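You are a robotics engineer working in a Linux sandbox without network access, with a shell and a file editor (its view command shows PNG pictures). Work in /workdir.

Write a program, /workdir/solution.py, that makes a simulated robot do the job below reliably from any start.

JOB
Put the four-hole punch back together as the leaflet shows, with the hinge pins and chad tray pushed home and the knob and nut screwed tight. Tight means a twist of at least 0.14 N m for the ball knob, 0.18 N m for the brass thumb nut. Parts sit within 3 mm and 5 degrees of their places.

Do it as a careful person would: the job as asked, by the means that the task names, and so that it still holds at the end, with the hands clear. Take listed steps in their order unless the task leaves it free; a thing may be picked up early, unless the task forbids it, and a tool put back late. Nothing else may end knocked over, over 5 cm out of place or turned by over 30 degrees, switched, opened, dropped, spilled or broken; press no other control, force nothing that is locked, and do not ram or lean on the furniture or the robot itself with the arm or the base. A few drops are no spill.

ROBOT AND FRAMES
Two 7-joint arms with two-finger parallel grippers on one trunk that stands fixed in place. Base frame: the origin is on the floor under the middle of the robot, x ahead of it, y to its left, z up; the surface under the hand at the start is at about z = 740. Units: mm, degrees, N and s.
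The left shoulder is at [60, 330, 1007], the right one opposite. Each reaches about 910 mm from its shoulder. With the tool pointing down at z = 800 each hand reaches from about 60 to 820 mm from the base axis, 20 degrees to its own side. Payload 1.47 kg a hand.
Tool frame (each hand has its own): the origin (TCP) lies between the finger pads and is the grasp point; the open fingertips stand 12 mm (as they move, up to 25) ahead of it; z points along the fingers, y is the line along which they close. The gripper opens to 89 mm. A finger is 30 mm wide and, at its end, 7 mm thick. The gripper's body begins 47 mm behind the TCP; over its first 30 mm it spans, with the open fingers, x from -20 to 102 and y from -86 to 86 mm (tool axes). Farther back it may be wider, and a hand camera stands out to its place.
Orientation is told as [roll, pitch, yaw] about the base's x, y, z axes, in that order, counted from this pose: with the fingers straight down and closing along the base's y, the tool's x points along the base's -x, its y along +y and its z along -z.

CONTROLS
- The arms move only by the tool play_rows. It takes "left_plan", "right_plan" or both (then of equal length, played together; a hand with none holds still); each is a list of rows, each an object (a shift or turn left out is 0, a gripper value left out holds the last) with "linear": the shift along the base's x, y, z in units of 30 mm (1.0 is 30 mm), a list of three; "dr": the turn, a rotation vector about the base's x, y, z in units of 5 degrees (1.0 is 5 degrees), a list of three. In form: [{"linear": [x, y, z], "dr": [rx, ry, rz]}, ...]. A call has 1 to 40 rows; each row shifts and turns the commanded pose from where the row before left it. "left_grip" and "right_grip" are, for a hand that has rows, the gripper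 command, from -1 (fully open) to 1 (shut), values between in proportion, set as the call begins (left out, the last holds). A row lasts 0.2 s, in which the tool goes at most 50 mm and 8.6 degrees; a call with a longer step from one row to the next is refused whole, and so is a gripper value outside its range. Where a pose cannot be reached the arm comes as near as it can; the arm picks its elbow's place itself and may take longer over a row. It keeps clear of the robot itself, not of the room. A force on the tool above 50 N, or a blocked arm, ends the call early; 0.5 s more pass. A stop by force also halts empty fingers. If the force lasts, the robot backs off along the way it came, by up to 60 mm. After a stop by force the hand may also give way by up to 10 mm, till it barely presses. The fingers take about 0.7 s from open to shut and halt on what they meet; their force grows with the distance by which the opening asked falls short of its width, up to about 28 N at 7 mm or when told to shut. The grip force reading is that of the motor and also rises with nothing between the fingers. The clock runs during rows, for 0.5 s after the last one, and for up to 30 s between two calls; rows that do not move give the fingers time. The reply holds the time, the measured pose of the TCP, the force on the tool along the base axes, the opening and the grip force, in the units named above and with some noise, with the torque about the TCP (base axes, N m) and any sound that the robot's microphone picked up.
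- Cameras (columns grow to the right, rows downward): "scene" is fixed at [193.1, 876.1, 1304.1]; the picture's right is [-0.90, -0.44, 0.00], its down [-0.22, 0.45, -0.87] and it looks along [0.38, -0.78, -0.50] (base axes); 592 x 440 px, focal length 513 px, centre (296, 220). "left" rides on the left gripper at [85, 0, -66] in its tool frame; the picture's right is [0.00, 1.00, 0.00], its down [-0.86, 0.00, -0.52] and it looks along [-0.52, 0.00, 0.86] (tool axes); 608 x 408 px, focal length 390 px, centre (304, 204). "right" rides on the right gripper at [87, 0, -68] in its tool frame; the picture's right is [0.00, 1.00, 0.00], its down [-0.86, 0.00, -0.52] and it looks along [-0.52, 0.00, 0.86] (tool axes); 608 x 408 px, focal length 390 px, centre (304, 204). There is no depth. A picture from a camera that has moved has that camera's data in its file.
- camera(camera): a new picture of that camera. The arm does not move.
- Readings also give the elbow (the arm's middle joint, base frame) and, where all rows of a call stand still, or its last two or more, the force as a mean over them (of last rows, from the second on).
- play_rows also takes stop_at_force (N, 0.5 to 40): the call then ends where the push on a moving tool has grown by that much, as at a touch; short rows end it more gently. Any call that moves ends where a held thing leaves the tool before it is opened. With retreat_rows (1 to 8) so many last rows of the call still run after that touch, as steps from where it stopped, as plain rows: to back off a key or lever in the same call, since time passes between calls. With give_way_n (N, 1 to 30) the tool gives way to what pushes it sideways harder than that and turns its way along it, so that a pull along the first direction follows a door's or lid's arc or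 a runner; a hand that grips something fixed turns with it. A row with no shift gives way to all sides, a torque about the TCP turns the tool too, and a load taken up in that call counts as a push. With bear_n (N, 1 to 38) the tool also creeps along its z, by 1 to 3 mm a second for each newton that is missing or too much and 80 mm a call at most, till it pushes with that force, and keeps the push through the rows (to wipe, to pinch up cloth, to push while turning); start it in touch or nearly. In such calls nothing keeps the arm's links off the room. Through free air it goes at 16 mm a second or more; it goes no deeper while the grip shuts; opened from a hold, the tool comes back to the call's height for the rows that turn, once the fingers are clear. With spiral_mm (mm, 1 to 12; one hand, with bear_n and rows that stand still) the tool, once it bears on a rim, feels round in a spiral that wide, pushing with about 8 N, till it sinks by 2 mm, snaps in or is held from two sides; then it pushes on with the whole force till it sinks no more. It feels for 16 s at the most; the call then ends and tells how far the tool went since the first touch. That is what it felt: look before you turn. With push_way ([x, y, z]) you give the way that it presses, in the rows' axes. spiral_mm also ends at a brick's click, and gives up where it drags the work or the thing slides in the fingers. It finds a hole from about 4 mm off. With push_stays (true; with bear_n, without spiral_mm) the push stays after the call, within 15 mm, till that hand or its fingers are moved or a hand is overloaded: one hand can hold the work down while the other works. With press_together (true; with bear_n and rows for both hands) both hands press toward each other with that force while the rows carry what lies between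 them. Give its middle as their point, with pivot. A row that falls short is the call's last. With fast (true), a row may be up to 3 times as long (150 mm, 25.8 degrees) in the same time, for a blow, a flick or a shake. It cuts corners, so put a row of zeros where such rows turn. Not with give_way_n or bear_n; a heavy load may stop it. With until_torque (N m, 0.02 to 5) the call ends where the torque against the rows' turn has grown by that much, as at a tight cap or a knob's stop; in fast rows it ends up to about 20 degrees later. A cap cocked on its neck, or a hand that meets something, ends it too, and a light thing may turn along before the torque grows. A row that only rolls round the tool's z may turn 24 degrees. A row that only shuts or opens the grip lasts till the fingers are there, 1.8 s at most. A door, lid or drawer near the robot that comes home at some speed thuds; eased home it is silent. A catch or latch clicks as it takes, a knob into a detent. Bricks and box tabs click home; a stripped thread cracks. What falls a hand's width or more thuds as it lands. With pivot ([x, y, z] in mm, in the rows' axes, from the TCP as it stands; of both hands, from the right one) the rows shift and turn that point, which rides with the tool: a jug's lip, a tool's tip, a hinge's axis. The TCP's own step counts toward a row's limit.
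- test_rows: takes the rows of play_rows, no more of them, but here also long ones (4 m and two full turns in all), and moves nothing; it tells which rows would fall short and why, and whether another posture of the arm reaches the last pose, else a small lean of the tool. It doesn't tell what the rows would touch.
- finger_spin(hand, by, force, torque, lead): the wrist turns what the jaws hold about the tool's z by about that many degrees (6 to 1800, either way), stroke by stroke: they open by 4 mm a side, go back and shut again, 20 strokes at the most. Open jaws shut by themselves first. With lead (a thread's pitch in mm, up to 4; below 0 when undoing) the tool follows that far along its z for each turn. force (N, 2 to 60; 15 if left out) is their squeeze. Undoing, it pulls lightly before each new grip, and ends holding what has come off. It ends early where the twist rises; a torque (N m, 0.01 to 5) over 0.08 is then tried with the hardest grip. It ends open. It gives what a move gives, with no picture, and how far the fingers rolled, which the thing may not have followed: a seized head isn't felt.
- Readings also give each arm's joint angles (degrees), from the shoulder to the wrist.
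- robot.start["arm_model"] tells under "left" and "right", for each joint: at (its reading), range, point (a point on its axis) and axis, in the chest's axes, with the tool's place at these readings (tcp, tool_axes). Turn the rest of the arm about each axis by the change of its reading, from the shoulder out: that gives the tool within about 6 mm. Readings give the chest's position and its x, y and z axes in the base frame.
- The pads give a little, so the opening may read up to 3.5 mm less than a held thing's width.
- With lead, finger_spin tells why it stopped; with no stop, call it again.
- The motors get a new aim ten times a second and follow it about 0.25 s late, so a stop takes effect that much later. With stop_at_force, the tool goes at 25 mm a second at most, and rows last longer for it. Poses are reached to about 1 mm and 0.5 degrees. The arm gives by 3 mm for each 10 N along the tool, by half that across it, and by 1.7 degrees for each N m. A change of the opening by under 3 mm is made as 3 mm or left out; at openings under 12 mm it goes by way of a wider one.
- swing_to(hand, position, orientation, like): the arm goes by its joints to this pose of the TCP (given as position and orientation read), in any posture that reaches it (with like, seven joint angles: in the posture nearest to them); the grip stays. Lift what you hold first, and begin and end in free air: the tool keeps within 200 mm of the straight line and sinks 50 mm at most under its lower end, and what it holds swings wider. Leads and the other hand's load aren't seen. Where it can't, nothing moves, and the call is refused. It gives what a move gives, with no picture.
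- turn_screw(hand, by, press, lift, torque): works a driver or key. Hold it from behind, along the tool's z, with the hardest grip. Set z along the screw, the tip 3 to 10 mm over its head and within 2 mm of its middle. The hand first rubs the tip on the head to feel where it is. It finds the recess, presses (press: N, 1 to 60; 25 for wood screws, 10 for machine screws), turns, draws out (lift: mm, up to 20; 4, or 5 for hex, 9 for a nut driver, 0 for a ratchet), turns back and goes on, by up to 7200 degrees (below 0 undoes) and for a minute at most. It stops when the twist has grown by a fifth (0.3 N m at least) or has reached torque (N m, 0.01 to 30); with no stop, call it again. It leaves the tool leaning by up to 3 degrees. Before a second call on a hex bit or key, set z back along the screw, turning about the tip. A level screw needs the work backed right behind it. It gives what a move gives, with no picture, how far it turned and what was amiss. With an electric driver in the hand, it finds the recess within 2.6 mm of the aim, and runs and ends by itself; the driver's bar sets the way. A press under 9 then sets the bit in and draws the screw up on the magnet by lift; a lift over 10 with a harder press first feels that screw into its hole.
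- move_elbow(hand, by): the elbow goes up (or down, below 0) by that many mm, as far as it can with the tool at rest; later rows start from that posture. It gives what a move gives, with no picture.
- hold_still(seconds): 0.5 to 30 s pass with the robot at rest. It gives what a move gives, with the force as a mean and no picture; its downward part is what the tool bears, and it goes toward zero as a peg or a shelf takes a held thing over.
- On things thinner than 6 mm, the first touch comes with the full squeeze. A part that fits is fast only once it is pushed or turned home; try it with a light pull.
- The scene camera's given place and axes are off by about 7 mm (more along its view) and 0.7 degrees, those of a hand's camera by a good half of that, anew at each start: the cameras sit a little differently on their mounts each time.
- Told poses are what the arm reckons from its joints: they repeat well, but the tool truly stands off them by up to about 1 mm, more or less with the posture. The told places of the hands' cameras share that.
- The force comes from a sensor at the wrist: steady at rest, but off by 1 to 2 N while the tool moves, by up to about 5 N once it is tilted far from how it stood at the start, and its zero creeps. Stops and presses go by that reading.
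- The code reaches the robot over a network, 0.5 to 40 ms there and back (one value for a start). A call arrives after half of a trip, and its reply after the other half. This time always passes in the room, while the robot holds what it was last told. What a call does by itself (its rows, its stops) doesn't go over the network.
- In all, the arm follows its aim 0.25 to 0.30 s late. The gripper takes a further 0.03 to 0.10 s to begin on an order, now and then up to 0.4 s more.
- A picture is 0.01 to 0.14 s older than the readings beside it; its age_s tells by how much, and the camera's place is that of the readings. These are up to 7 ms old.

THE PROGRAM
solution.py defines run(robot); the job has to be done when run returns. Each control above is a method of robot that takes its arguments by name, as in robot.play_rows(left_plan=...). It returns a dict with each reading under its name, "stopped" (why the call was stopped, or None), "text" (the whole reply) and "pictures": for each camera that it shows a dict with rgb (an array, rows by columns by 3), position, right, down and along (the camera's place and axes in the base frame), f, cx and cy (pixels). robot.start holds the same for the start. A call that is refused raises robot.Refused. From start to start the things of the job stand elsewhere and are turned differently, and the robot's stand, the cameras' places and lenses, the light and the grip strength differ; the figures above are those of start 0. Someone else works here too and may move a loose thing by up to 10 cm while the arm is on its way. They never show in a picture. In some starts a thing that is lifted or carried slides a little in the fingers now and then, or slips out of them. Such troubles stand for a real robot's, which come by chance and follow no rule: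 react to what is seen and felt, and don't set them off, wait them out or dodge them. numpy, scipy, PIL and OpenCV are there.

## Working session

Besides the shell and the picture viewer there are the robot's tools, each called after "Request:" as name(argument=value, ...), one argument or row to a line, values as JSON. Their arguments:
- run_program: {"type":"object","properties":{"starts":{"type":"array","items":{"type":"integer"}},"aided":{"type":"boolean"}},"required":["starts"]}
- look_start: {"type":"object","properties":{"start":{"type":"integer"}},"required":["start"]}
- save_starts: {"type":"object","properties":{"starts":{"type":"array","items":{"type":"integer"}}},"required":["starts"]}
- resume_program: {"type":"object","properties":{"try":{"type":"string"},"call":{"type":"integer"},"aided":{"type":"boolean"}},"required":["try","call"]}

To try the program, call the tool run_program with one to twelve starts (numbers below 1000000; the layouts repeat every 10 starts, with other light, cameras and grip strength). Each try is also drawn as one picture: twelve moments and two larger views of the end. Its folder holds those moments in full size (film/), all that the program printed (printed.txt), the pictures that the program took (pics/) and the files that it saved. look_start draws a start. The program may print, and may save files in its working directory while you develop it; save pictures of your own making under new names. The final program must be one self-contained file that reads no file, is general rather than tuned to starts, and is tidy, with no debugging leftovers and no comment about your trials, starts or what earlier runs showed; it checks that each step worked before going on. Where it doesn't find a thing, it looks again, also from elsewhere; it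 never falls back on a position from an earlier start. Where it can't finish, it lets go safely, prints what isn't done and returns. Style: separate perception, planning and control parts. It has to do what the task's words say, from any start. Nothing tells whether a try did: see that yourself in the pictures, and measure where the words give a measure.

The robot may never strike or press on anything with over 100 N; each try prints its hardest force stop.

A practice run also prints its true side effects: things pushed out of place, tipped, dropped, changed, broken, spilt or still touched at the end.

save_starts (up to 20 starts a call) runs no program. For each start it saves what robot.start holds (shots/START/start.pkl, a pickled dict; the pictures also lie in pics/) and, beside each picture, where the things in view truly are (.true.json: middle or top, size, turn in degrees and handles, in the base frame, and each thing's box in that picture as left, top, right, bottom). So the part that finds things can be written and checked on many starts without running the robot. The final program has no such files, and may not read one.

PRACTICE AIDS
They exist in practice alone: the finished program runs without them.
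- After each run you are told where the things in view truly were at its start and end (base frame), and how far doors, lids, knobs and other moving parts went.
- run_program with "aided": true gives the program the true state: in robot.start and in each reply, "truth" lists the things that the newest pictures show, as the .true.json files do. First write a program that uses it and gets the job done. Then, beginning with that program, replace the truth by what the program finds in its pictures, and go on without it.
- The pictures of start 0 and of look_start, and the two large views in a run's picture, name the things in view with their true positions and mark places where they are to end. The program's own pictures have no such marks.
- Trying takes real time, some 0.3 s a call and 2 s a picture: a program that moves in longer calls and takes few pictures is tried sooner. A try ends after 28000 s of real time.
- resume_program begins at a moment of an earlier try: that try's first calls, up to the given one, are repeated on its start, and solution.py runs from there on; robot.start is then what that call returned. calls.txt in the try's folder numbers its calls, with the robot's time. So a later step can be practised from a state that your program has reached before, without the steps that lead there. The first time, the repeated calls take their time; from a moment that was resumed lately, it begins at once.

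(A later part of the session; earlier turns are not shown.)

```bash
cd /workdir/dev; cat src/00_geometry.py src/10_models.py
```

```text
"""Reassembles the four-hole punch with two arms and their hand cameras.

The file has five parts:
  geometry    poses and convex solids
  models      the shapes of the parts, of the things around them and of the gripper
  perception  fits those shapes to the edges and colours in the pictures
  planning    chooses hands, grasps and viewpoints that are in reach and clear
  control     moves the arms, and carries out and checks the steps of the leaflet

Lengths are in mm and angles in degrees. A pose is a 4 x 4 matrix.
"""
import itertools
from collections import namedtuple
from functools import cached_property, lru_cache

import cv2
import numpy as np
from scipy.spatial import ConvexHull
from scipy.spatial.transform import Rotation

# ======================================================================================
# Geometry
# ======================================================================================

UP = np.array([0.0, 0.0, 1.0])


def frame(x=0.0, y=0.0, z=0.0, roll=0.0, pitch=0.0, yaw=0.0):
    """The pose with this origin, turned about the fixed x, y and z axes in that order."""
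    angles = np.radians([roll, pitch, yaw])
    (ca, cb, cc), (sa, sb, sc) = np.cos(angles), np.sin(angles)
    return np.array([[cc * cb, cc * sb * sa - sc * ca, cc * sb * ca + sc * sa, x],
                     [sc * cb, sc * sb * sa + cc * ca, sc * sb * ca - cc * sa, y],
                     [-sb, cb * sa, cb * ca, z],
                     [0.0, 0.0, 0.0, 1.0]])


def inverse(pose):
    result = np.eye(4)
    result[:3, :3] = pose[:3, :3].T
    result[:3, 3] = -pose[:3, :3].T @ pose[:3, 3]
    return result


def carry(pose, points):
    """Points given in the pose's own frame, told in its parent frame."""
    return np.asarray(points, float) @ pose[:3, :3].T + pose[:3, 3]


def shifted(pose, shift):
    result = pose.copy()
    result[:3, 3] += shift
    return result


def unit(vectors):
    return vectors / (np.linalg.norm(vectors, axis=-1, keepdims=True) + 1e-12)


def first(entry):
    return entry[0]


def wrap(angle):
    return (angle + 180.0) % 360.0 - 180.0


def bearing(vector):
    return float(np.degrees(np.arctan2(vector[1], vector[0])))


def angle_between(a, b):
    return float(np.degrees(np.arccos(np.clip(unit(a) @ unit(b), -1, 1))))


def turn_between(start, end):
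    """The rotation vector, in the parent frame, that turns one pose into the other."""
    return Rotation.from_matrix(end[:3, :3] @ start[:3, :3].T).as_rotvec(degrees=True)


def distance(a, b):
    return float(np.linalg.norm(a[:3, 3] - b[:3, 3]))


class Solid:
    """A convex body: its corners, its face planes and the edges between them."""

    def __init__(self, corners, colour=None):
        self.corners = np.asarray(corners, float)
        self.colour = colour
        hull = ConvexHull(self.corners)
        self.planes = np.unique(hull.equations.round(5), axis=0)
        self.centre = (self.corners.min(0) + self.corners.max(0)) / 2
        self.radius = np.linalg.norm(self.corners - self.centre, axis=1).max()
        self.edges = []
        for i, neighbours in enumerate(hull.neighbors):
            for k, j in enumerate(neighbours):
                one, other = hull.equations[i, :3], hull.equations[j, :3]
                if j > i and one @ other < 0.9999:
                    a, b = self.corners[np.delete(hull.simplices[i], k)]
                    self.edges.append((a, b, one, other))

    def gap(self, points):
        """How far each point lies outside, at least; below zero for points inside."""
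        return (points @ self.planes[:, :3].T + self.planes[:, 3]).max(axis=1)

    def hides(self, points, eye, grow):
        """Which of the points the body, grown by so much, hides from the eye."""
        at_point = points @ self.planes[:, :3].T + self.planes[:, 3] - grow
        slope = self.planes[:, :3] @ eye + self.planes[:, 3] - grow - at_point
        crossing = -at_point / np.where(np.abs(slope) < 1e-9, 1e-9, slope)
        enter = np.where(slope < 0, crossing, 0.0).max(axis=1)
        leave = np.where(slope < 0, 1.0, crossing).min(axis=1)
        return np.maximum(enter, 0.0) < np.minimum(leave, 1.0)


def box(xs, ys, zs, colour=None):
    return Solid(list(itertools.product(xs, ys, zs)), colour)


def circle(radius, z=0.0, sides=24):
    angles = (np.arange(sides) + 0.5) * 2 * np.pi / sides
    return np.stack([radius * np.cos(angles), radius * np.sin(angles), np.full(sides, z)], 1)


def lathe(profile, colour=None, at=np.eye(4), sides=24):
    """A convex body of revolution about the z axis of `at`, from (radius, height) pairs."""
    return Solid(carry(at, np.vstack([circle(r, z, sides) for r, z in profile])), colour)


def outline(corners, normal):
    """The edges of a closed figure drawn on a face."""
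    corners, normal = np.asarray(corners, float), np.asarray(normal, float)
    return [(a, b, normal, normal) for a, b in zip(corners, np.roll(corners, 1, axis=0))]


def rim(radius, at):
    """The edges of a hole's rim in a face whose normal is the z axis of `at`."""
    return outline(carry(at, circle(radius * 1.02, sides=16)), at[:3, 2])


class Shape:
    """Convex solids and face markings, with sample points along all their edges."""

    def __init__(self, solids, marks=(), step=2.0):
        self.solids = solids
        self.coloured = [solid for solid in solids if solid.colour]
        self.colour = self.coloured[0].colour if self.coloured else None
        self.corners = np.vstack([solid.corners for solid in solids])
        self.centre = (self.corners.min(0) + self.corners.max(0)) / 2
        self.radius = np.linalg.norm(self.corners - self.centre, axis=1).max()
        rows = []
        for a, b, one, other in [e for solid in solids for e in solid.edges] + list(marks):
            length = np.linalg.norm(b - a)
            count = max(1, int(length / step + 0.37))
            for share in (np.arange(count) + 0.5) / count:
                rows.append(np.r_[a + share * (b - a), (b - a) / length, one, other])
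        self.points, self.tangents, self.first, self.second = np.split(np.array(rows), 4, 1)
        bend = (self.first * self.second).sum(1)
        self.rounded = (bend > 0.8) & (bend < 0.9999)

    def facing(self, eye):
        """Masks of the edge points that face the eye, and of those on a solid's contour."""
        sight = eye - self.points
        one, other = (sight * self.first).sum(1) > 0, (sight * self.second).sum(1) > 0
        return np.where(self.rounded, one ^ other, one | other), one ^ other

    def hides(self, points, eye, grow):
        hidden = np.zeros(len(points), bool)
        for solid in self.solids:
            hidden |= solid.hides(points, eye, grow)
        return hidden

    def gap(self, points, limit):
        """The least distance of the points from the shape, or the limit if that is less."""
        for solid in self.solids:
            near = np.abs(points - solid.centre).max(axis=1) < solid.radius + limit
            if near.any():
                limit = min(limit, solid.gap(points[near]).min())
        return limit


# ======================================================================================
# Models
# ======================================================================================
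# Each part's frame is upright when the part is in place, with x toward the back of the
# bed. The bed's frame lies on the table, under the middle of the row of dies.

BED_TOP = 26.0
DIES = (-120.0, -40.0, 40.0, 120.0)
DOWEL_X, COUNTERBORE = 28.0, 3.0
HINGE_X, HINGE_Z = 42.0, 93.9
POST_INSIDE, POST_OUTSIDE = 140.6, 150.8
LEDGE_TOP = 79.3
STUD_X, STUD_Y, STUD_TOP = -25.0, 160.5, 54.0
BED_FRONT, SLOT_FLOOR = -50.0, 6.0
RACK_HOLES, RACK_TOP = (-66.1, -22.0, 22.0, 66.1), 25.0
FENCE_HEIGHT = 180.0
KNOB_X, LEVER_THICK, LEVER_BORE = -108.4, 3.8, 12.8


def bed_shape():
    solids = [box((BED_FRONT, 61), (-177.1, 177.1), (3.7, BED_TOP), "purple"),
              box((42.5, 47.6), (-133.2, 133.2), (BED_TOP, 33.5), "purple"),
              box((-43.8, -6.2), (173.3, 177.1), (BED_TOP, 30.3), "purple"),
              lathe([(3, BED_TOP), (3, STUD_TOP - 1), (2, STUD_TOP)],
                    at=frame(STUD_X, STUD_Y), sides=12)]
    marks = outline([(BED_FRONT, -135, 3.7), (BED_FRONT, 135, 3.7),
                     (BED_FRONT, 135, 19.8), (BED_FRONT, -135, 19.8)], (-1, 0, 0))
    for side in (1, -1):
        inside, outside = side * POST_INSIDE, side * POST_OUTSIDE
        solids += [box((26.3, 59.4), (inside, outside), (BED_TOP, 104.5), "purple"),
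                   box((44, 59.8), (side * 133.2, inside), (BED_TOP, LEDGE_TOP), "purple"),
                   box((52.4, 59.8), (side * 133.2, inside), (LEDGE_TOP, 87.3), "purple")]
        marks += rim(3.1, frame(HINGE_X, inside, HINGE_Z, roll=90 * side))
        marks += rim(3.1, frame(HINGE_X, outside, HINGE_Z, roll=-90 * side))
    for y in DIES:
        solids.append(lathe([(3.9, BED_TOP), (3.9, 41.5), (2.4, 43)],
                            at=frame(DOWEL_X, y), sides=12))
        marks += rim(6, frame(0, y, BED_TOP)) + rim(2.9, frame(0, y, BED_TOP))
    return Shape(solids, marks, step=4)


def head_shape():
    return Shape([box((-8.8, 41.7), (-11.8, 11.8), (0, 25.9), "grey")],
                 rim(6.25, frame(z=25.9)) + rim(4.1, frame(DOWEL_X, 0, 25.9))
                 + rim(3.3, frame(roll=180)) + rim(4.1, frame(DOWEL_X, roll=180)))


def spring_shape():
    return Shape([lathe([(5.6, 0), (5.6, 21.6)], "yellow")], step=1.2)


def pin_shape():
    return Shape([lathe([(2.2, 0), (2.8, 1.2), (2.8, 38.5)], "grey", sides=16),
                  lathe([(6.9, 38.5), (6.9, 47.5)], "grey")], step=1.5)


def lever_shape():
    solids = [box((-50.2, 9.2), (-139.3, 139.3), (0, LEVER_THICK), "grey"),
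              box((-125.5, -50.2), (-24.2, 24.2), (0, LEVER_THICK), "grey"),
              box((-37.5, -27.5), (-100, 100), (LEVER_THICK, 18.7), "grey"),
              lathe([(2.8, LEVER_THICK), (2.8, 19.5)], at=frame(KNOB_X), sides=12)]
    marks = []
    for side in (1, -1):
        solids.append(box((-9.5, 9.4), (side * 126.6, side * 139.3), (LEVER_THICK, 21.9), "grey"))
        marks += rim(3, frame(0, side * 126.6, LEVER_BORE, roll=90 * side))
        marks += rim(3, frame(0, side * 139.3, LEVER_BORE, roll=-90 * side))
    return Shape(solids, marks, step=4)


def hinge_pin_shape():
    axis = frame(pitch=90)
    return Shape([lathe([(8.55, -20), (8.55, 0)], "red", axis, sides=8),
                  lathe([(2.9, 0), (2.9, 22), (1.6, 24)], None, axis, sides=12)], step=1.5)


def knob_shape():
    angles = np.radians(np.arange(-80, 81, 16))
    ball = zip(18.2 * np.cos(angles), 26.3 + 14.5 * np.sin(angles))
    return Shape([lathe(ball, "dark"), lathe([(9.7, 0), (9.7, 16)], "dark")])


def stop_shape():
    return Shape([box((-17.8, 17.8), (-11.8, 11.8), (0, 13.8), "yellow")],
                 rim(3.1, frame(z=13.8)) + rim(3.1, frame(roll=180)))


def nut_shape():
    return Shape([lathe([(12.3, 3), (12.3, 14.9)], "yellow"), lathe([(7, 0), (7, 3)], "yellow")],
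                 rim(3.15, frame(z=14.9)) + rim(3.15, frame(roll=180)))


def tray_shape():
    return Shape([box((0, 63), (-133.7, 133.7), (0, 13.2), "dark"),
                  box((-2.5, 0), (-139.5, 139.5), (0, 17.2), "dark"),
                  box((-23.3, -2.5), (-5.8, 5.8), (1, 21), "dark")], step=4)


def rack_shape():
    marks = [edge for y in RACK_HOLES for edge in rim(3.2, frame(0, y, RACK_TOP))]
    return Shape([box((-19.9, 19.9), (-87.7, 87.7), (0, RACK_TOP), "yellow")], marks, step=4)


def stand_shape():
    leaflet = carry(frame(4.5, 0, 85.3, pitch=29.5), box((0, 5), (-210, 210), (0, 300)).corners)
    return Shape([box((0, 202), (-225, 225), (65, 79.5), "any"), Solid(leaflet, "any")]
                 + [box((0, 202), (side * 205, side * 225), (0, 65), "any") for side in (1, -1)],
                 step=6)


class Rest:
    """A way for a shape to rest on the table, and the height at which its colour shows."""

    def __init__(self, shape, level, roll=0.0, pitch=0.0):
        turned = frame(roll=roll, pitch=pitch)
        patches = [carry(turned, solid.corners) for solid in shape.solids if solid.colour]
        middle = (np.vstack(patches).min(0) + np.vstack(patches).max(0))[:2] / 2
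        self.pose = shifted(turned, [*-middle, -carry(turned, shape.corners)[:, 2].min()])
        self.patches = [Solid((patch - [*middle, 0]) * [1, 1, 0.001]) for patch in patches]
        self.level = level
        extents = [np.ptp(np.vstack(patches) @ way) for way in circle(1)]
        self.round = np.ptp(extents) < 0.5

    def yaws(self, step):
        return np.arange(0, 1 if self.round else 180 if len(self.patches) == 1 else 360, step)


class Kind:
    """A sort of thing.

    rests   each as (level, roll, pitch); the usual one comes first
    grips   each as (a frame whose y is the closing line, width, depth between the pads)
    twins   the turns about its z axis that leave it the same
    """

    def __init__(self, name, shape, rests, grips=(), twins=(0,)):
        self.name, self.shape, self.grips = name, shape, grips
        self.rests = [Rest(shape, *rest) for rest in rests]
        self.twins = [frame(yaw=yaw) for yaw in twins]
        self.round = twins is ROUND
        self.large = bool(shape.radius > 60)


ROUND = range(0, 360, 15)
BED = Kind("bed", bed_shape(), [(22,)])
STAND = Kind("leaflet stand", stand_shape(), [(70,)])
RACK = Kind("rack", rack_shape(), [(18,)])
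TRAY = Kind("chad tray", tray_shape(), [(9,)],
            [(frame(-16, 0, 13), 11.6, 7), (frame(30.2, 0, 8, yaw=90), 65.5, 5)])
LEVER = Kind("lever plate", lever_shape(), [(3,)], [(frame(-32.5, 0, 13, yaw=90), 10, 7)])
HEAD = Kind("punch head", head_shape(),
            [(26,), (26, 180), (23.6, 90), (23.6, -90), (50.5, 0, 90), (50.5, 0, -90)],
            [(frame(10, 0, 16), 23.6, 9), (frame(16.4, 0, 13, yaw=90), 50.5, 8),
             (frame(16.4, 0, 13, roll=90), 25.9, 8)])
SPRING = Kind("return spring", spring_shape(), [(11,), (5.6, 0, 90)],
              [(frame(z=16), 11.2, 6)], ROUND)
PIN = Kind("punch pin", pin_shape(), [(47.5,), (8, 0, 83.7)], [(frame(z=43), 13.8, 7)], ROUND)
HINGE_PIN = Kind("hinge pin", hinge_pin_shape(), [(8,)], [(frame(-13), 15.8, 5.5)])
KNOB = Kind("ball knob", knob_shape(), [(26,), (14.5, 180), (18, 0, 109)],
            [(frame(z=26.3), 36.3, 10)], ROUND)
STOP = Kind("paper stop", stop_shape(), [(8,), (13, 90), (19, 0, 90)],
            [(frame(z=9, yaw=90), 35.6, 5), (frame(z=10), 23.6, 5)], (0, 180))
NUT = Kind("thumb nut", nut_shape(), [(10,), (7, 180)], [(frame(z=9.5), 24.6, 6)], ROUND)
LARGE_KINDS = (BED, STAND, TRAY, LEVER, RACK)
SMALL_KINDS = (KNOB, HEAD, STOP, NUT, HINGE_PIN, SPRING, PIN)


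class Seat:
    """A part's place on the bed, the way that it goes in, and how far it goes that way."""

    def __init__(self, name, kind, place, depth, way=(0, 0, -1)):
        self.name, self.kind, self.place, self.depth = name, kind, place, depth
        self.way = np.array(way, float)


def leaflet():
    """The seats, in the order in which the leaflet fills them."""
    spring_foot = BED_TOP + 25.9 - COUNTERBORE
    lever_foot = HINGE_Z - LEVER_BORE
    seats = [Seat(f"{kind.name} {number}", kind, frame(0, y, z), depth)
             for kind, z, depth in ((HEAD, BED_TOP, 17), (SPRING, spring_foot, COUNTERBORE),
                                    (PIN, spring_foot + 21.6 - 38.5, 38.5))
             for number, y in enumerate(DIES, 1)]
    seats.append(Seat(LEVER.name, LEVER, frame(HINGE_X, 0, lever_foot), 24))
    seats += [Seat(f"{name} hinge pin", HINGE_PIN,
                   frame(HINGE_X, side * POST_OUTSIDE, HINGE_Z, yaw=-90 * side), 24, (0, -side, 0))
              for name, side in (("right", -1), ("left", 1))]
    return seats + [Seat(KNOB.name, KNOB, frame(HINGE_X + KNOB_X, 0, lever_foot + LEVER_THICK), 16),
                    Seat(STOP.name, STOP, frame(STUD_X, STUD_Y, BED_TOP), STUD_TOP - BED_TOP),
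                    Seat(NUT.name, NUT, frame(STUD_X, STUD_Y, BED_TOP + 13.8), 14.5),
                    Seat(TRAY.name, TRAY, frame(BED_FRONT, 0, SLOT_FLOOR), 63, (1, 0, 0))]


def fingertip(opening):
    """How far the fingertips stand ahead of the TCP; they swing on 55 mm links."""
    return np.sqrt(55.0 ** 2 - (opening / 2 - 8.9) ** 2) - 30.04


@lru_cache(maxsize=None)
def jaws(opening):
    """The solids of both fingers and their links, in the tool's frame."""
    tip, solids = fingertip(opening), []
    swing = np.arcsin((opening / 2 - 8.9) / 55) + np.radians(20.3)
    knee_y, knee_z = 35 + 59 * np.sin(swing), 59 * np.cos(swing) - 90.7
    for side in (1, -1):
        def slab(half_width, corners):
            return Solid([(x, side * (opening / 2 + y), tip + z)
                          for x in (-half_width, half_width) for y, z in corners])
        knee = (knee_y - opening / 2, knee_z - tip)
        solids += [slab(16, [(0, 0), (6.5, 0), (6.5, -40), (0, -40)]),
                   slab(9, [(6, -6), (11, -6), (13, -10), (13, -40), (6, -40)]),
                   slab(15, [(0, -40), (14, -40), (17, -46), (12, -60), (0, -60)]),
                   slab(10, [(14, -40), (31, -57), knee, (10, -75)])]
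    return solids


def fingertips_shape(opening):
    """The plates, pads and ribs of both fingers, as the hand's camera sees them."""
    tip, solids = np.sqrt(57.7 ** 2 - (opening / 2 - 8.3) ** 2) - 34.3, []
    for side in (1, -1):
        for half_width, ys, short in ((15.6, (0, 2), 0), (15.7, (2, 7), 0.9), (7.6, (7, 14), 9.8)):
            solids.append(box((-half_width, half_width), side * (opening / 2 + np.array(ys)),
                              (tip - 37.7, tip - short), "dark"))
    return Shape(solids)


HAND = Shape([Solid([(x * w, y * d, z) for w, d, z in ((26, 53, -44), (37, 55, -150))
                     for x in (-1, 1) for y in (-1, 1)]),
              Solid([(x, y, z) for x, z in ((77, -77), (101, -63), (114, -85), (37, -128))
                     for y in (-15, 15)]),
              box((-57, -28), (-20, 20), (-118, -81)),
              lathe([(45, -150), (50, -300)], sides=8)], step=8)


@lru_cache(maxsize=None)
def fingers(opening):
    return Shape(jaws(opening), step=4)
```

```bash
cd /workdir/dev; cat src/20_vision.py
```

```text
# ======================================================================================
# Perception: pictures and the fitting of shapes
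# ======================================================================================

USUAL_TABLE = 740.0


class Camera:
    """A hand camera: where it is told to sit on the tool, and the correction to that."""

    def __init__(self, picture, tool):
        self.mount = inverse(tool) @ self.told_pose(picture)
        self.correction = np.eye(4)
        self.table_tones = None

    @staticmethod
    def told_pose(picture):
        pose = frame(*picture["position"])
        axes = np.array([picture["right"], picture["down"], picture["along"]], float).T
        pose[:3, :3] = Rotation.from_matrix(axes).as_matrix()
        return pose


def sample(image, pixels):
    """The image's values at pixel positions (an array of two or three dimensions)."""
    grid = np.ascontiguousarray(pixels, np.float32).reshape(len(pixels), -1, 2)
    values = cv2.remap(image, grid, None, cv2.INTER_LINEAR, borderMode=cv2.BORDER_REPLICATE)
    return values.reshape(pixels.shape[:-1] + image.shape[2:])


def disc(radius):
    size = 2 * int(round(radius)) + 1
    return cv2.getStructuringElement(cv2.MORPH_ELLIPSE, (size, size))


class View:
    """One picture of a hand camera."""

    def __init__(self, picture, camera, opening):
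        self.rgb = np.asarray(picture["rgb"])
        self.camera, self.opening = camera, opening
        self.told = camera.told_pose(picture)
        self.tool = self.told @ inverse(camera.mount)
        self.focal = picture["f"]
        self.middle = np.array([picture["cx"], picture["cy"]]) - 0.5

    @property
    def pose(self):
        return self.told @ self.camera.correction

    @property
    def eye(self):
        return self.pose[:3, 3]

    def project(self, points):
        local = carry(inverse(self.pose), points)
        return local[..., :2] / np.maximum(local[..., 2:], 5.0) * self.focal + self.middle

    def on_level(self, pixels, z):
        """Where the rays through the pixels meet the level z."""
        flat = (np.asarray(pixels, float) - self.middle) / self.focal
        rays = np.concatenate([flat, np.ones_like(flat[..., :1])], -1) @ self.pose[:3, :3].T
        return self.eye + rays * (z - self.eye[2]) / np.minimum(rays[..., 2:], -1e-3)

    def scale(self, point):
        """Pixels per mm at that point."""
        return self.focal / max(carry(inverse(self.pose), point)[2], 30.0)

    def cover(self, solids, pose):
        """A mask of the pixels that the solids cover."""
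        mask = np.zeros(self.rgb.shape[:2], np.uint8)
        for solid in solids:
            corners = carry(pose, solid.corners)
            if ((corners - self.eye) @ self.pose[:3, 2]).max() > 5:
                pixels = np.round(self.project(corners) * 8).astype(np.int32)
                cv2.fillConvexPoly(mask, cv2.convexHull(pixels), 1, shift=3)
        return mask

    def shows(self, pixels):
        """Which pixel positions lie in the picture and not on the fingers."""
        return sample(self.clear, pixels) > 0 if len(pixels) else np.zeros(0, bool)

    def learn_table(self):
        """Takes the table's colour, for this camera, from the strip in front of the robot."""
        pixels = self.project(grid(400, 8) * [0.25, 1, 0] + [400, 0, USUAL_TABLE])
        self.camera.table_tones = np.median(sample(self.tones, pixels[self.shows(pixels)]), 0)

    @cached_property
    def clear(self):
        mask = 1 - cv2.dilate(self.cover(jaws(round(self.opening)), self.tool), disc(3))
        mask[:3], mask[-3:], mask[:, :3], mask[:, -3:] = 0, 0, 0, 0
        return mask

    @cached_property
    def channels(self):
        """Brightness and two colour differences, scaled to a common exposure."""
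        rgb = self.rgb.astype(np.float32)
        r, g, b = cv2.split(rgb * np.float32(130 / max(np.percentile(rgb[::4, ::4], 75), 50)))
        return cv2.merge([(r + g + b) / 3, 0.7 * (r - b), 0.9 * (g - (r + b) / 2)])

    @cached_property
    def tones(self):
        """Lightness, warmth and magenta cast, as logarithms."""
        r, g, b = cv2.split(np.log(cv2.GaussianBlur(self.rgb.astype(np.float32), (0, 0), 1) + 6))
        return cv2.merge([(r + g + b) / 3, r - b, (r + b) / 2 - g])

    @cached_property
    def colours(self):
        """For each colour, a mask from 0 to 1. Colours are judged against the table's."""
        light, warm, magenta = cv2.split(self.tones - self.camera.table_tones)
        purple = (magenta > 0.2) & (warm < 0.15)
        red = (warm > 0.45) & (magenta > 0.12)
        yellow = (warm > 0.45) & ~red
        plain = ~(purple | red | yellow)
        dark = plain & ((light < -1.2) | (light < -0.55) & (warm > 0.05))
        grey = np.maximum(plain * np.clip((warm - 0.08) / 0.08, 0, 1), dark)
        glare = (self.rgb[..., :2].min(2) > 0.93 * self.rgb.max()) & (light > 0.3)
        masks = {"purple": purple, "red": red, "yellow": np.maximum(yellow, 0.5 * glare),
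                 "dark": dark, "grey": grey, "any": np.maximum(grey, ~plain)}
        return {name: mask.astype(np.float32) for name, mask in masks.items()}

    @cached_property
    def coils(self):
        """Yellowness with the gaps between a spring's coils closed."""
        r, g, b = cv2.split(cv2.GaussianBlur(self.rgb.astype(np.float32), (0, 0), 0.7))
        yellow = np.clip(((r + g) / 2 - b) / (r + g + b + 30) * 300, 0, 25) * 3
        return cv2.morphologyEx(yellow, cv2.MORPH_CLOSE, disc(7))[..., None]

    @cached_property
    def directions(self):
        """Edge directions as doubled-angle vectors, near unit length on any clear edge."""
        smooth = cv2.GaussianBlur(self.channels, (0, 0), 0.8)
        gx = cv2.Sobel(smooth, cv2.CV_32F, 1, 0, scale=1 / 8)
        gy = cv2.Sobel(smooth, cv2.CV_32F, 0, 1, scale=1 / 8)
        xx, yy, xy = (cv2.GaussianBlur((a * b).sum(2), (0, 0), 0.7)
                      for a, b in ((gx, gx), (gy, gy), (gx, gy)))
        energy = xx + yy
        norm = 0.5 * energy + 0.5 * cv2.dilate(energy, disc(2)) + 3 * np.median(energy) + 3
        return cv2.merge([(xx - yy) / norm, 2 * xy / norm])


def visible_edges(shape, pose, view, others=(), masked=True):
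    """The shape's edge points that the view shows, their pixels and their pixel normals."""
    eye = carry(inverse(pose), view.eye)
    chosen = np.flatnonzero(shape.facing(eye)[0])
    points = carry(pose, shape.points[chosen])
    pixels = view.project(points)
    inside = ((pixels > 3) & (pixels < np.array(view.rgb.shape[1::-1]) - 4)).all(1)
    keep = inside & view.shows(pixels) if masked else inside
    chosen, points, pixels = chosen[keep], points[keep], pixels[keep]
    keep = ~shape.hides(shape.points[chosen], eye, -0.15)
    for other in others:
        back = inverse(other.pose)
        keep[keep] = ~other.shape.hides(carry(back, points[keep]), carry(back, view.eye), -0.1)
    along = view.project(points + shape.tangents[chosen] @ pose[:3, :3].T * 0.1) - pixels
    normals = unit(along)[:, ::-1] * [1, -1]
    return shape.points[chosen[keep]], pixels[keep], normals[keep]


def doubled(normals):
    return np.stack([normals[:, 0] ** 2 - normals[:, 1] ** 2, 2 * normals.prod(1)], 1)


def nearest_edges(image, pixels, normals, reach):
    """Looks along each normal for an image edge; gives its offset and a weight for it."""
    offsets = np.arange(-reach - 1.5, reach + 1.51, 0.5)
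    lines = pixels[:, None] + offsets[:, None] * normals[:, None]
    sideways = normals[:, None, ::-1] * [1, -1]
    profile = sum(sample(image, lines + k * sideways) for k in (-2, -1, 0, 1, 2)) / 5
    slope = np.linalg.norm(profile[:, 3:] - profile[:, :-3], axis=2) / 1.5
    before, here, after = slope[:, :-2], slope[:, 1:-1], slope[:, 2:]
    places = offsets[1:-4] + 0.75
    peaks = (here >= before) & (here > after)
    best = np.argmax(peaks * np.sqrt(here) * np.exp(-0.7 * (places / reach) ** 2), axis=1)
    rows = np.arange(len(pixels))
    a, b, c = before[rows, best], here[rows, best], after[rows, best]
    fine = np.clip(0.25 * (c - a) / np.maximum(2 * b - a - c, 1e-6), -0.25, 0.25)
    return places[best] + fine, peaks[rows, best] * b ** 2 / (b ** 2 + 25)


class Matches:
    """Edge points of a shape, paired with the edges found next to them in one view.

    Over a long reach, and for a spring, only the outline of the shape's colour is used.
    """

    def __init__(self, shape, pose, view, reach, others=(), masked=True):
        points, pixels, normals = visible_edges(shape, pose, view, others, masked)
        image = view.channels
        if len(pixels) and (reach > 5 or shape is SPRING.shape):
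            cover = view.cover(shape.coloured, pose)
            outer = sample(cover, pixels + 2 * normals) != sample(cover, pixels - 2 * normals)
            points, pixels, normals = points[outer], pixels[outer], normals[outer]
            image = view.coils if reach <= 5 else 60 * view.colours[shape.colour][..., None]
        self.view, self.points, self.normals = view, points, normals
        self.targets, self.weights = pixels, np.zeros(0)
        if len(pixels):
            offsets, self.weights = nearest_edges(image, pixels, normals, reach)
            self.targets = pixels + offsets[:, None] * normals

    def errors(self, pose):
        pixels = self.view.project(carry(pose, self.points))
        return ((pixels - self.targets) * self.normals).sum(1)


def solve(errors, weights, start, spread, tolerance):
    """Robust least squares over values that are expected within `spread` of zero."""
    values, spread = np.array(start, float), np.asarray(spread, float)
    free = np.flatnonzero(spread > 0)
    base = errors(values)
    nudges = np.eye(len(values))[free] * 1e-3
    slopes = np.stack([(errors(values + nudge) - base) / 1e-3 for nudge in nudges], 1)
    stiffness, step = 1 / spread[free] ** 2, np.zeros(len(free))
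    for _ in range(6):
        trust = weights / (1 + ((base + slopes @ step) / tolerance) ** 2) ** 2
        step = -np.linalg.solve(slopes.T @ (slopes * trust[:, None]) + np.diag(stiffness),
                                slopes.T @ (trust * base) + stiffness * values[free])
    values[free] += step
    return values


def fit(shape, pose, views, spread, others=(), axes=None, reaches=(4, 3, 2, 1.5)):
    """Moves the pose onto the edges in the views.

    `spread` tells how far it may be off in shift and turn, about `axes` (by default
    the base's axes, set in the shape's middle).
    """
    axes = frame(*carry(pose, shape.centre)) if axes is None else axes
    local, values = inverse(axes) @ pose, np.zeros(6)
    for reach in reaches:
        matches = [Matches(shape, pose, view, reach, others) for view in views]
        values = solve(
            lambda v: np.concatenate([m.errors(axes @ frame(*v) @ local) for m in matches]),
            np.concatenate([m.weights for m in matches]), values, spread, 0.7 * reach)
        pose = axes @ frame(*values) @ local
    return pose


def calibrate(views, shape, pose):
    """Corrects the cameras' mounts from views of one thing and of the fingers.

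    Gives the thing's pose.
    """
    cameras = list({view.camera: None for view in views})
    tips = [fingertips_shape(view.opening) for view in views]
    spread = [10, 10, 10, 0, 0, 5] + [3, 3, 6, 0.5, 0.5, 0.5] * len(cameras)
    first_view = len(spread)
    spread += [0.25] * 3 * len(views)

    def poses(values):
        for camera, correction in zip(cameras, values[6:first_view].reshape(-1, 6)):
            camera.correction = frame(*correction)
        thing = pose @ frame(*values[:6])
        return ([shifted(thing, play) for play in values[first_view:].reshape(-1, 3)]
                + [view.tool for view in views])

    values = np.zeros(len(spread))
    for reach in (40, 28, 18, 12, 8, 6, 4, 3, 2, 1.5):
        matches = [Matches(shape, at, view, reach) for view, at in zip(views, poses(values))]
        matches += [Matches(t, v.tool, v, reach + 1, masked=False) for t, v in zip(tips, views)]
        weights = [m.weights * (1 if i < len(views) else 0.1) for i, m in enumerate(matches)]
        values = solve(lambda v: np.concatenate([m.errors(at) for m, at in zip(matches, poses(v))]),
                       np.concatenate(weights), values, spread, 0.7 * reach)
    poses(values)
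    return pose @ frame(*values[:6])


def edge_scores(shape, pose, views, shifts, others=(), masked=True, most=120):
    """For each shift of the pose, how well the shape's edges agree with the views, to 1."""
    total, count = np.zeros(len(shifts)), 0
    for view in views:
        points, _, normals = visible_edges(shape, pose, view, others, masked)
        if len(points):
            stride = 1 + len(points) // most
            pixels = view.project(carry(pose, points[::stride]) + shifts[:, None])
            agreement = sample(view.directions, pixels) * doubled(normals[::stride])
            total += agreement.sum(2).mean(1) * len(points)
            count += len(points)
    return total / (count + 8)


def edge_score(shape, pose, views, others=(), masked=True):
    return float(edge_scores(shape, pose, views, np.zeros((1, 3)), others, masked, 400)[0])


def grid(radius, step, axes=(0, 1)):
    """Shifts that fill a circle (or a ball) across the given axes."""
    line = np.arange(-int(radius / step), int(radius / step) + 1) * step
    shifts = np.zeros((len(line) ** len(axes), 3))
    shifts[:, axes] = np.stack(np.meshgrid(*[line] * len(axes)), -1).reshape(len(shifts), -1)
    return shifts[np.linalg.norm(shifts, axis=1) <= radius]
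```

```bash
cd /workdir/dev; cat src/25_scene.py src/30_reach.py src/35_plan.py
```

```text
# ======================================================================================
# Perception: the things on the table
# ======================================================================================

class Thing:
    """A part or an obstacle. A loose one has a rest, a fitted one a place on the bed."""

    def __init__(self, kind, pose, rest=None):
        self.kind, self.shape, self.pose, self.rest = kind, kind.shape, pose, rest
        self.place = None
        self.score = 0.0

    @property
    def centre(self):
        return carry(self.pose, self.shape.centre)

    @property
    def spot(self):
        """The level frame on the table under the middle of a loose thing's footprint."""
        return self.pose @ inverse(self.rest.pose)

    def shown(self, view):
        """The share of it that lies in the view."""
        return view.shows(view.project(carry(self.pose, self.shape.points[::7]))).mean()


class Chart:
    """Views laid over one another on level planes, less what known things cover."""

    def __init__(self, views, table, centre, half_size):
        self.views, self.table = views, table
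        self.corner, self.extent = centre[:2] - half_size, 2 * np.ones(2) * half_size
        self.unexplained = [view.clear.astype(np.float32) for view in views]

    def explain(self, thing):
        for view, mask in zip(self.views, self.unexplained):
            mask *= 1 - cv2.dilate(view.cover(thing.shape.solids, thing.pose), disc(3))

    def layer(self, colour, level, cell):
        """For each cell, the share of the views that show the colour, and whether any sees it."""
        size = (self.extent / cell).astype(int)
        total = np.zeros((size[1], size[0], 2), np.float32)
        for view, mask in zip(self.views, self.unexplained):
            pixels = np.float32(view.middle + [[0, 0], [90, 0], [90, 90], [0, 90]])
            cells = (view.on_level(pixels, self.table + level)[:, :2] - self.corner) / cell
            total += cv2.warpPerspective(cv2.merge([view.colours[colour] * mask, mask]),
                                         cv2.getPerspectiveTransform(pixels, np.float32(cells)),
                                         tuple(size))
        return total[..., 0] / np.maximum(total[..., 1], 1), total[..., 1] > 0.9

    def candidates(self, kind, least):
        """(score, thing) wherever the footprint of one of the kind's rests fits."""
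        cell, step, strictness = (4.0, 5, 4) if kind.large else (1.5, 15, 1)
        for rest in kind.rests:
            shown = self.layer(kind.shape.colour, rest.level, cell)[0] ** strictness
            x, y, width, height = cv2.boundingRect(np.uint8(shown > least))
            if not width:
                continue
            yaws = rest.yaws(step)
            scores = np.array([cv2.filter2D(shown[y:y + height, x:x + width], -1,
                                            stencil(rest, yaw, cell),
                                            borderType=cv2.BORDER_CONSTANT) for yaw in yaws])
            best = scores.max(0)
            for j, i in np.argwhere((best > least) & (best == cv2.dilate(best, disc(6)))):
                spot = frame(*self.corner + cell * np.array([x + i, y + j]), self.table,
                             yaw=yaws[scores[:, j, i].argmax()])
                yield best[j, i], Thing(kind, spot @ rest.pose, rest)
                if len(yaws) * step == 180:
                    yield best[j, i], Thing(kind, spot @ frame(yaw=180) @ rest.pose, rest)

    def agreement(self, thing):
        """The shares of its footprint, and of a band around the thing, that show its colour."""
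        top = shifted(thing.spot, thing.rest.level * UP)
        shown, area = np.zeros(2), np.ones(2)
        for view, mask in zip(self.views, self.unexplained):
            if thing.shown(view):
                gap = cv2.distanceTransform(1 - view.cover(thing.shape.solids, thing.pose),
                                            cv2.DIST_L2, 3) / view.scale(thing.centre)
                for k, where in enumerate((view.cover(thing.rest.patches, top) > 0,
                                           (gap > 3) & (gap < 7))):
                    shown[k] += view.colours[thing.shape.colour][where] @ mask[where]
                    area[k] += mask[where].sum()
        return shown / area

    def suggests(self, thing):
        fill, spill = self.agreement(thing)
        return fill > 0.45 and fill - spill > 0.4

    def misses(self, thing):
        """Whether the views show the thing's spot, but not the thing."""
        top = carry(thing.spot, [thing.rest.level * UP])
        if not thing.kind.large and not any(sample(mask, view.project(top))[0] > 0.9 for
                                            view, mask in zip(self.views, self.unexplained)):
            return False
        fill, spill = self.agreement(thing)
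        return fill - spill < (0.72 if thing.kind.large else 0.3)


@lru_cache(maxsize=None)
def stencil(rest, yaw, cell):
    """A kernel that gives the mean inside a footprint less the mean around it."""
    half = int(max(np.linalg.norm(p.corners, axis=1).max() for p in rest.patches) / cell) + 5
    inside = np.zeros((8 * half + 4, 8 * half + 4), np.uint8)
    for patch in rest.patches:
        corners = (carry(frame(yaw=yaw), patch.corners)[:, :2] / cell + half) * 4 + 1.5
        cv2.fillConvexPoly(inside, cv2.convexHull(corners.round().astype(np.int32)), 1)
    gap = cv2.distanceTransform(1 - inside, cv2.DIST_L2, 3)
    around = (gap > 4) & (gap < 14)
    kernel = inside / inside.sum() - around / around.sum()
    return np.float32(kernel.reshape(2 * half + 1, 4, -1, 4).sum((1, 3)))


class Scene:
    """What is known of the table and of the things on it."""

    def __init__(self, bed):
        self.bed, self.table = bed, bed.pose[2, 3]
        self.things = [bed]
        self.table_outline, self.fences = None, []

    def loose(self, kind):
        return [thing for thing in self.things if thing.kind is kind and thing.rest]

    def near(self, thing, margin=80):
        return [other for other in self.things if other is not thing
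                and np.linalg.norm(other.centre - thing.centre)
                < other.shape.radius + thing.shape.radius + margin]

    def move_bed(self, pose):
        self.bed.pose = pose
        for thing in self.things:
            if thing.place is not None:
                thing.pose = pose @ thing.place

    def settle(self, thing, views):
        """Fits a thing that rests on the table to the views that show it best, and scores it."""
        views = [view for view in views if thing.shown(view) > (0.12 if thing.kind.large else 0.6)]
        views.sort(key=lambda view: -thing.shown(view) * view.scale(thing.centre))
        views, others = views[:8 if thing.kind.large else 4], self.near(thing)
        if views:
            shifts = grid(4, 0.8)
            scores = edge_scores(thing.shape, thing.pose, views, shifts, others)
            start = shifted(thing.pose, shifts[scores.argmax()])
            thing.pose = fit(thing.shape, start, views, (5, 5, 0, 0, 0, 8), others,
                             reaches=(16, 10, 6, 4) * thing.kind.large + (3, 2, 1.5))
        thing.score = edge_score(thing.shape, thing.pose, views, others)

    def admit(self, chart, rivals):
        """Takes in the best of several readings of one patch, if the views bear it out."""
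        merits = []
        for thing in rivals:
            self.settle(thing, chart.views)
            fill, spill = chart.agreement(thing)
            plausible = (thing.score > (0.15 if thing.kind is PIN else 0.3) and fill > 0.45
                         and (thing.kind.large or spill < 0.06 + thing.score ** 3))
            usual = thing.rest is thing.kind.rests[0]
            merits.append(plausible * (thing.score + 0.5 * fill - spill + 0.02 * usual))
        if max(merits, default=0) > 0:
            self.things.append(rivals[np.argmax(merits)])
            chart.explain(self.things[-1])

    def update(self, views, centre, half_size):
        """Forgets what the views show to be gone, and takes in what is new round the centre."""
        chart = Chart(views, self.table, centre, half_size)
        for thing in sorted(self.things, key=lambda t: (bool(t.rest), -t.shape.radius)):
            if (thing.rest and thing.kind not in (BED, STAND)
                    and max(map(thing.shown, views)) > (0.3 if thing.kind.large else 0.9)
                    and chart.misses(thing)):
                self.things.remove(thing)
            else:
                chart.explain(thing)
        for kind in LARGE_KINDS:
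            found = [] if self.has(kind) else sorted(chart.candidates(kind, 0.35), key=first)
            for _, thing in found[:-13:-1]:
                if not self.has(kind):
                    self.admit(chart, [thing])
        if self.table_outline is None:
            self.map_table(views, centre, half_size + 150)
        found = sorted((c for kind in SMALL_KINDS for c in chart.candidates(kind, 0.5)
                        if self.in_the_open(c[1].spot[None, :3, 3], 6)), key=first)
        while found:
            best, leader = found[-1]
            group = [c for c in found if distance(c[1].spot, leader.spot) < 22]
            found = [c for c in found if c not in group]
            self.admit(chart, [thing for score, thing in group
                               if score > best - 0.2 and chart.suggests(thing)])

    def has(self, kind):
        return any(thing.kind is kind for thing in self.things)

    def map_table(self, views, centre, half_size):
        """Finds the table's outline, and fences off the bulky things on it that aren't known."""
        chart, cell = Chart(views, self.table, centre, half_size), 4.0
        for thing in self.things:
            chart.explain(thing)
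        shown, seen = chart.layer("any", 0, cell)
        bare = cv2.morphologyEx(np.uint8(seen & (shown < 0.8)), cv2.MORPH_OPEN, disc(4))
        hull = cv2.convexHull(cv2.findNonZero(bare))
        self.table_outline = np.float32(hull * cell + chart.corner)
        taken = cv2.fillConvexPoly(np.zeros_like(bare), hull, 1) & (shown > 0.8)
        bulky = cv2.morphologyEx(taken, cv2.MORPH_OPEN, disc(5))
        bulky = cv2.dilate(bulky, disc(3)) & taken
        for contour in cv2.findContours(bulky, cv2.RETR_EXTERNAL, cv2.CHAIN_APPROX_SIMPLE)[0]:
            if cv2.contourArea(contour) > 50:
                corners = cv2.convexHull(contour)[:, 0] * cell + chart.corner
                fence = Solid([(x, y, z) for x, y in corners for z in (0, FENCE_HEIGHT)])
                kind = Kind("obstacle", Shape([fence], step=8), [])
                self.fences.append(Thing(kind, frame(z=self.table)))
        self.things += self.fences

    def in_the_open(self, points, margin):
        """Whether the points lie that far from the table's edge and from the fences."""
        return (all(cv2.pointPolygonTest(self.table_outline, (x, y), True) > margin
                    for x, y in points[:, :2])
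                and all(fence.shape.gap(points * [1, 1, 0], margin) >= margin
                        for fence in self.fences))


# ======================================================================================
# Planning: reach
# ======================================================================================

TOOL_DOWN = np.diag([-1.0, 1.0, -1.0, 1.0])


def tool_pose(position, yaw, pitch=0.0):
    return frame(*position, pitch=pitch, yaw=yaw) @ TOOL_DOWN


def tool_angles(pose):
    return Rotation.from_matrix((pose @ TOOL_DOWN)[:3, :3]).as_euler("xyz", degrees=True)


class Reach:
    """What an arm can do with its elbow up."""

    UPPER_ARM, FOREARM, WRIST_BACK, WRIST_OFFSET = 297.7, 351.2, 247.0, 76.0

    def __init__(self, shoulder):
        self.shoulder = shoulder
        self.side = np.sign(shoulder[1])

    def posture(self, pose):
        """The stretch of the arm, the bend of the wrist and the twist of its last joint.

        The twist is 0 or 360 where that joint is at its ends.
        """
        axis = pose[:3, 2]
        hub = pose[:3, 3] - self.WRIST_BACK * axis - self.shoulder
        forearm = unit(hub * [1, 1, 0])
        for _ in range(3):
            outward = unit(forearm - (forearm @ axis) * axis)
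            wrist = hub - self.WRIST_OFFSET * outward
            stretch = np.linalg.norm(wrist)
            cosine = ((stretch ** 2 + self.FOREARM ** 2 - self.UPPER_ARM ** 2)
                      / (2 * stretch * self.FOREARM))
            rise = np.arcsin(wrist[2] / stretch) - np.arccos(np.clip(cosine, -1, 1)) - 0.22
            forearm = unit(wrist * [1, 1, 0]) * np.cos(rise) + UP * np.sin(rise)
        bend = np.degrees(np.arctan2(forearm @ outward, forearm @ axis))
        twist = -self.side * bearing([-outward @ pose[:3, 0], outward @ pose[:3, 1]])
        return stretch, bend, (twist + 18) % 360 - 18

    def strain(self, pose):
        """How awkward the pose is: 0 if it is easy, infinite if it is out of reach."""
        stretch, bend, twist = self.posture(pose)
        if not 150 < stretch < 642 or bend < 12 or (stretch > 600 and not 6 < twist < 354):
            return np.inf
        return (max(stretch - 610, 0) / 20 + max(210 - stretch, 0) / 20 + max(30 - bend, 0) / 8
                + max(10 - twist, 0) / 10 + max(twist - 320, 0) / 10)

    def wound_angles(self, pose, twist):
        """The tool's angles, with whole turns added to the yaw to suit the twist."""
        angles = tool_angles(pose)
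        expected = bearing(pose[:3, 3] - self.shoulder) + self.side * twist
        angles[2] = expected + wrap(angles[2] - expected)
        return angles

    def path(self, start, last_joint, poses, stride):
        """Poses in short steps from the start through the given ones."""
        position, angles = start[:3, 3], self.wound_angles(start, last_joint + 170)
        for pose in poses:
            shift = pose[:3, 3] - position
            turn = self.wound_angles(pose, self.posture(pose)[2]) - angles
            if abs(wrap(turn[2])) < 12 and np.linalg.norm(shift[:2]) < 40:
                turn[2] = wrap(turn[2])
            count = int(max(np.linalg.norm(shift) / stride, np.linalg.norm(turn) / 8)) + 1
            for share in np.arange(1, count + 1) / count:
                yield frame(*position + share * shift, *angles + share * turn) @ TOOL_DOWN
            position, angles = position + shift, angles + turn


# ======================================================================================
# Planning: grasps, viewpoints and routes
# ======================================================================================

Grasp = namedtuple("Grasp", "cost held width")
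Transfer = namedtuple("Transfer", "cost arm grasp pick opening put")
Goal = namedtuple("Goal", "pose back sight coaxial", defaults=(None, False))

RELEASE_PLAY = 7.0
HOVER = 8.0


@lru_cache(maxsize=None)
def grasps(kind):
    """The ways to hold a part, the plainest first. `held` is its pose in the tool's frame."""
    result = []
    for rank, (grip, width, depth) in enumerate(kind.grips):
        for flip, lean, aside, share in itertools.product(
                (0,) if kind.round else (0, 180), range(-180, 180, 10),
                (0, -6, 6, -11, 11), (1, 0.55)):
            held = (frame(aside, 0, fingertip(width) - share * depth)
                    @ inverse(grip @ tool_pose((0, 0, 0), flip, lean)))
            cost = rank + min(abs(lean), 60) / 20 + abs(aside) / 8 + 3 * (1 - share)
            result.append(Grasp(cost, held, width))
    return sorted(result, key=first)


def gap_between(shape, pose, other_shape, other_pose, limit):
    """The distance between two shapes, or the limit if that is less."""
    relative = inverse(other_pose) @ pose
    apart = np.linalg.norm(carry(relative, shape.centre) - other_shape.centre)
    if apart < shape.radius + other_shape.radius + limit:
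        limit = other_shape.gap(carry(relative, shape.points), limit)
        limit = shape.gap(carry(inverse(relative), other_shape.points), limit)
    return limit


class Planner:
    """Chooses poses that are in reach and clear of the scene."""

    def __init__(self, scene, arms):
        self.scene, self.arms = scene, arms

    def clearance(self, arm, tool, opening, limit, skip=None):
        """How far the hand and its load stay from everything else, up to the limit."""
        own = [(fingers(round(opening)), tool), (HAND, tool)]
        if arm.load:
            own.append((arm.load.shape, tool @ arm.held))
        obstacles = [(thing.shape, thing.pose) for thing in self.scene.things if thing is not skip]
        obstacles += [(HAND, other.pose) for other in self.arms if other is not arm]
        for body, obstacle in itertools.product(own, obstacles):
            limit = gap_between(*body, *obstacle, limit)
            if limit <= 0:
                break
        return limit

    def headroom(self, tool, opening):
        """The height of the fingertips over the table, or of the hand less a safe margin."""
        return min(carry(tool, fingers(round(opening)).corners)[:, 2].min(),
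                   carry(tool, HAND.corners)[:, 2].min() - 8) - self.scene.table

    def stances(self, arm, kind, grasp, goal):
        """The (cost, tool pose) options, within reach, for holding a part at the goal."""
        options = []
        for twin in kind.twins:
            tool = goal.pose @ twin @ inverse(grasp.held)
            if abs(tool[2, 1]) < 0.03 and tool[2, 2] < -0.42 and self.headroom(tool, grasp.width) > 1:
                cost = max(arm.reach.strain(tool), arm.reach.strain(shifted(tool, goal.back)))
                cost += (angle_between(tool[:3, 2], -UP) / 30) ** 2
                if goal.sight is not None:
                    cost += (wrap(bearing(-tool[:3, 0]) - bearing(goal.sight)) / 70) ** 2
                options.append((cost + arm.reach.posture(tool)[2] / 200, tool))
        return sorted((option for option in options if option[0] < np.inf), key=first)

    def clearest(self, arm, options, goal, openings, thing, budget):
        """The cheapest option, once nearness to other things is counted in, or None."""
        best = None
        for (cost, tool), (rank, opening) in itertools.product(options, enumerate(openings)):
            cost += 0.5 * rank
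            gap = 9.0
            for shift in (0, goal.back / 2, goal.back, goal.back + 30 * UP):
                if gap > 1.2 and cost + (9 - gap) ** 2 / 16 < budget:
                    gap = self.clearance(arm, shifted(tool, shift), opening, gap, thing)
            if gap > 1.2 and cost + (9 - gap) ** 2 / 16 < budget:
                budget = cost + (9 - gap) ** 2 / 16
                best = budget, tool, opening
        return best

    def transfer(self, thing, goal, source=None, budget=30.0):
        """The best way for one hand to take the thing to the goal, or None."""
        best = None
        origin = Goal(thing.pose if source is None else source, 55 * UP)
        for grasp, arm in itertools.product(grasps(thing.kind), self.arms):
            if goal.coaxial and (grasp.held[2, 2] > -0.999 or abs(grasp.held[0, 3]) > 0.1):
                continue
            left = budget - grasp.cost - 0.3 * arm.parked
            picks = left > 0 and self.stances(arm, thing.kind, grasp, origin)
            puts = picks and self.stances(arm, thing.kind, grasp, goal)
            if not puts or gap_between(thing.shape, grasp.held,
                                       fingers(round(grasp.width + 6)), np.eye(4), 2) < 1.2:
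                continue
            put = self.clearest(arm, puts, goal, [grasp.width + RELEASE_PLAY], thing,
                                left - picks[0][0])
            pick = put and self.clearest(arm, picks, origin, [grasp.width + 16, grasp.width + 8],
                                         thing, left - put[0])
            if pick:
                budget += put[0] + pick[0] - left - 0.1
                best = Transfer(budget, arm, grasp, pick[1], pick[2], put[1])
        return best

    def goal_of(self, seat):
        bed = self.scene.bed.pose
        way = bed[:3, :3] @ seat.way
        return Goal(bed @ seat.place, -way * (seat.depth + HOVER), bed[:3, 0] if way[2] < -0.5 else way,
                    seat.kind in (KNOB, NUT))

    def vantage(self, point, span, pitch=15.0, yaw=None, arms=None):
        """The arm and the tool pose from which a camera best sees the point from so far away."""
        options = []
        for arm, turn, tilt in itertools.product(arms or self.arms, range(-180, 180, 15),
                                                 range(-30, 31, 5)):
            tool = tool_pose((0, 0, 0), turn, tilt)
            tool[:3, 3] = point - carry(tool @ arm.camera.mount, (0, 0, span))
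            cost = arm.reach.strain(tool) + abs(tilt - pitch) / 10 + 0.7 * arm.parked
            cost += arm.reach.posture(tool)[2] / 90 if yaw is None else abs(wrap(turn - yaw)) / 30
            options.append((cost, arm, tool))
        for cost, arm, tool in sorted(options, key=first):
            if cost < np.inf and self.clearance(arm, tool, 89, 25) >= 25:
                return arm, tool
        return None, None

    def route(self, arm, goal):
        """Poses that lead the hand up, across and down to the goal, or None."""
        start = arm.aim
        inward = (arm.reach.shoulder + [330, 0, 0] - (start[:3, 3] + goal[:3, 3]) / 2) * [1, 0, 0]
        for margin, detour, rise in itertools.product((14, 5), (0, 0.5, 1), range(0, 200, 30)):
            height = max(start[2, 3], goal[2, 3]) + rise
            above = [shifted(pose, (height - pose[2, 3]) * UP) for pose in (start, goal)]
            poses = [above[0], *(shifted(pose, detour * inward) for pose in above if detour),
                     above[1]]
            steps = arm.reach.path(above[0], arm.last_joint, poses, 15)
            if all(arm.reach.posture(step)[0] < 650
                   and self.clearance(arm, step, arm.opening, margin) >= margin for step in steps):
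                return poses + [goal]
        return None
```

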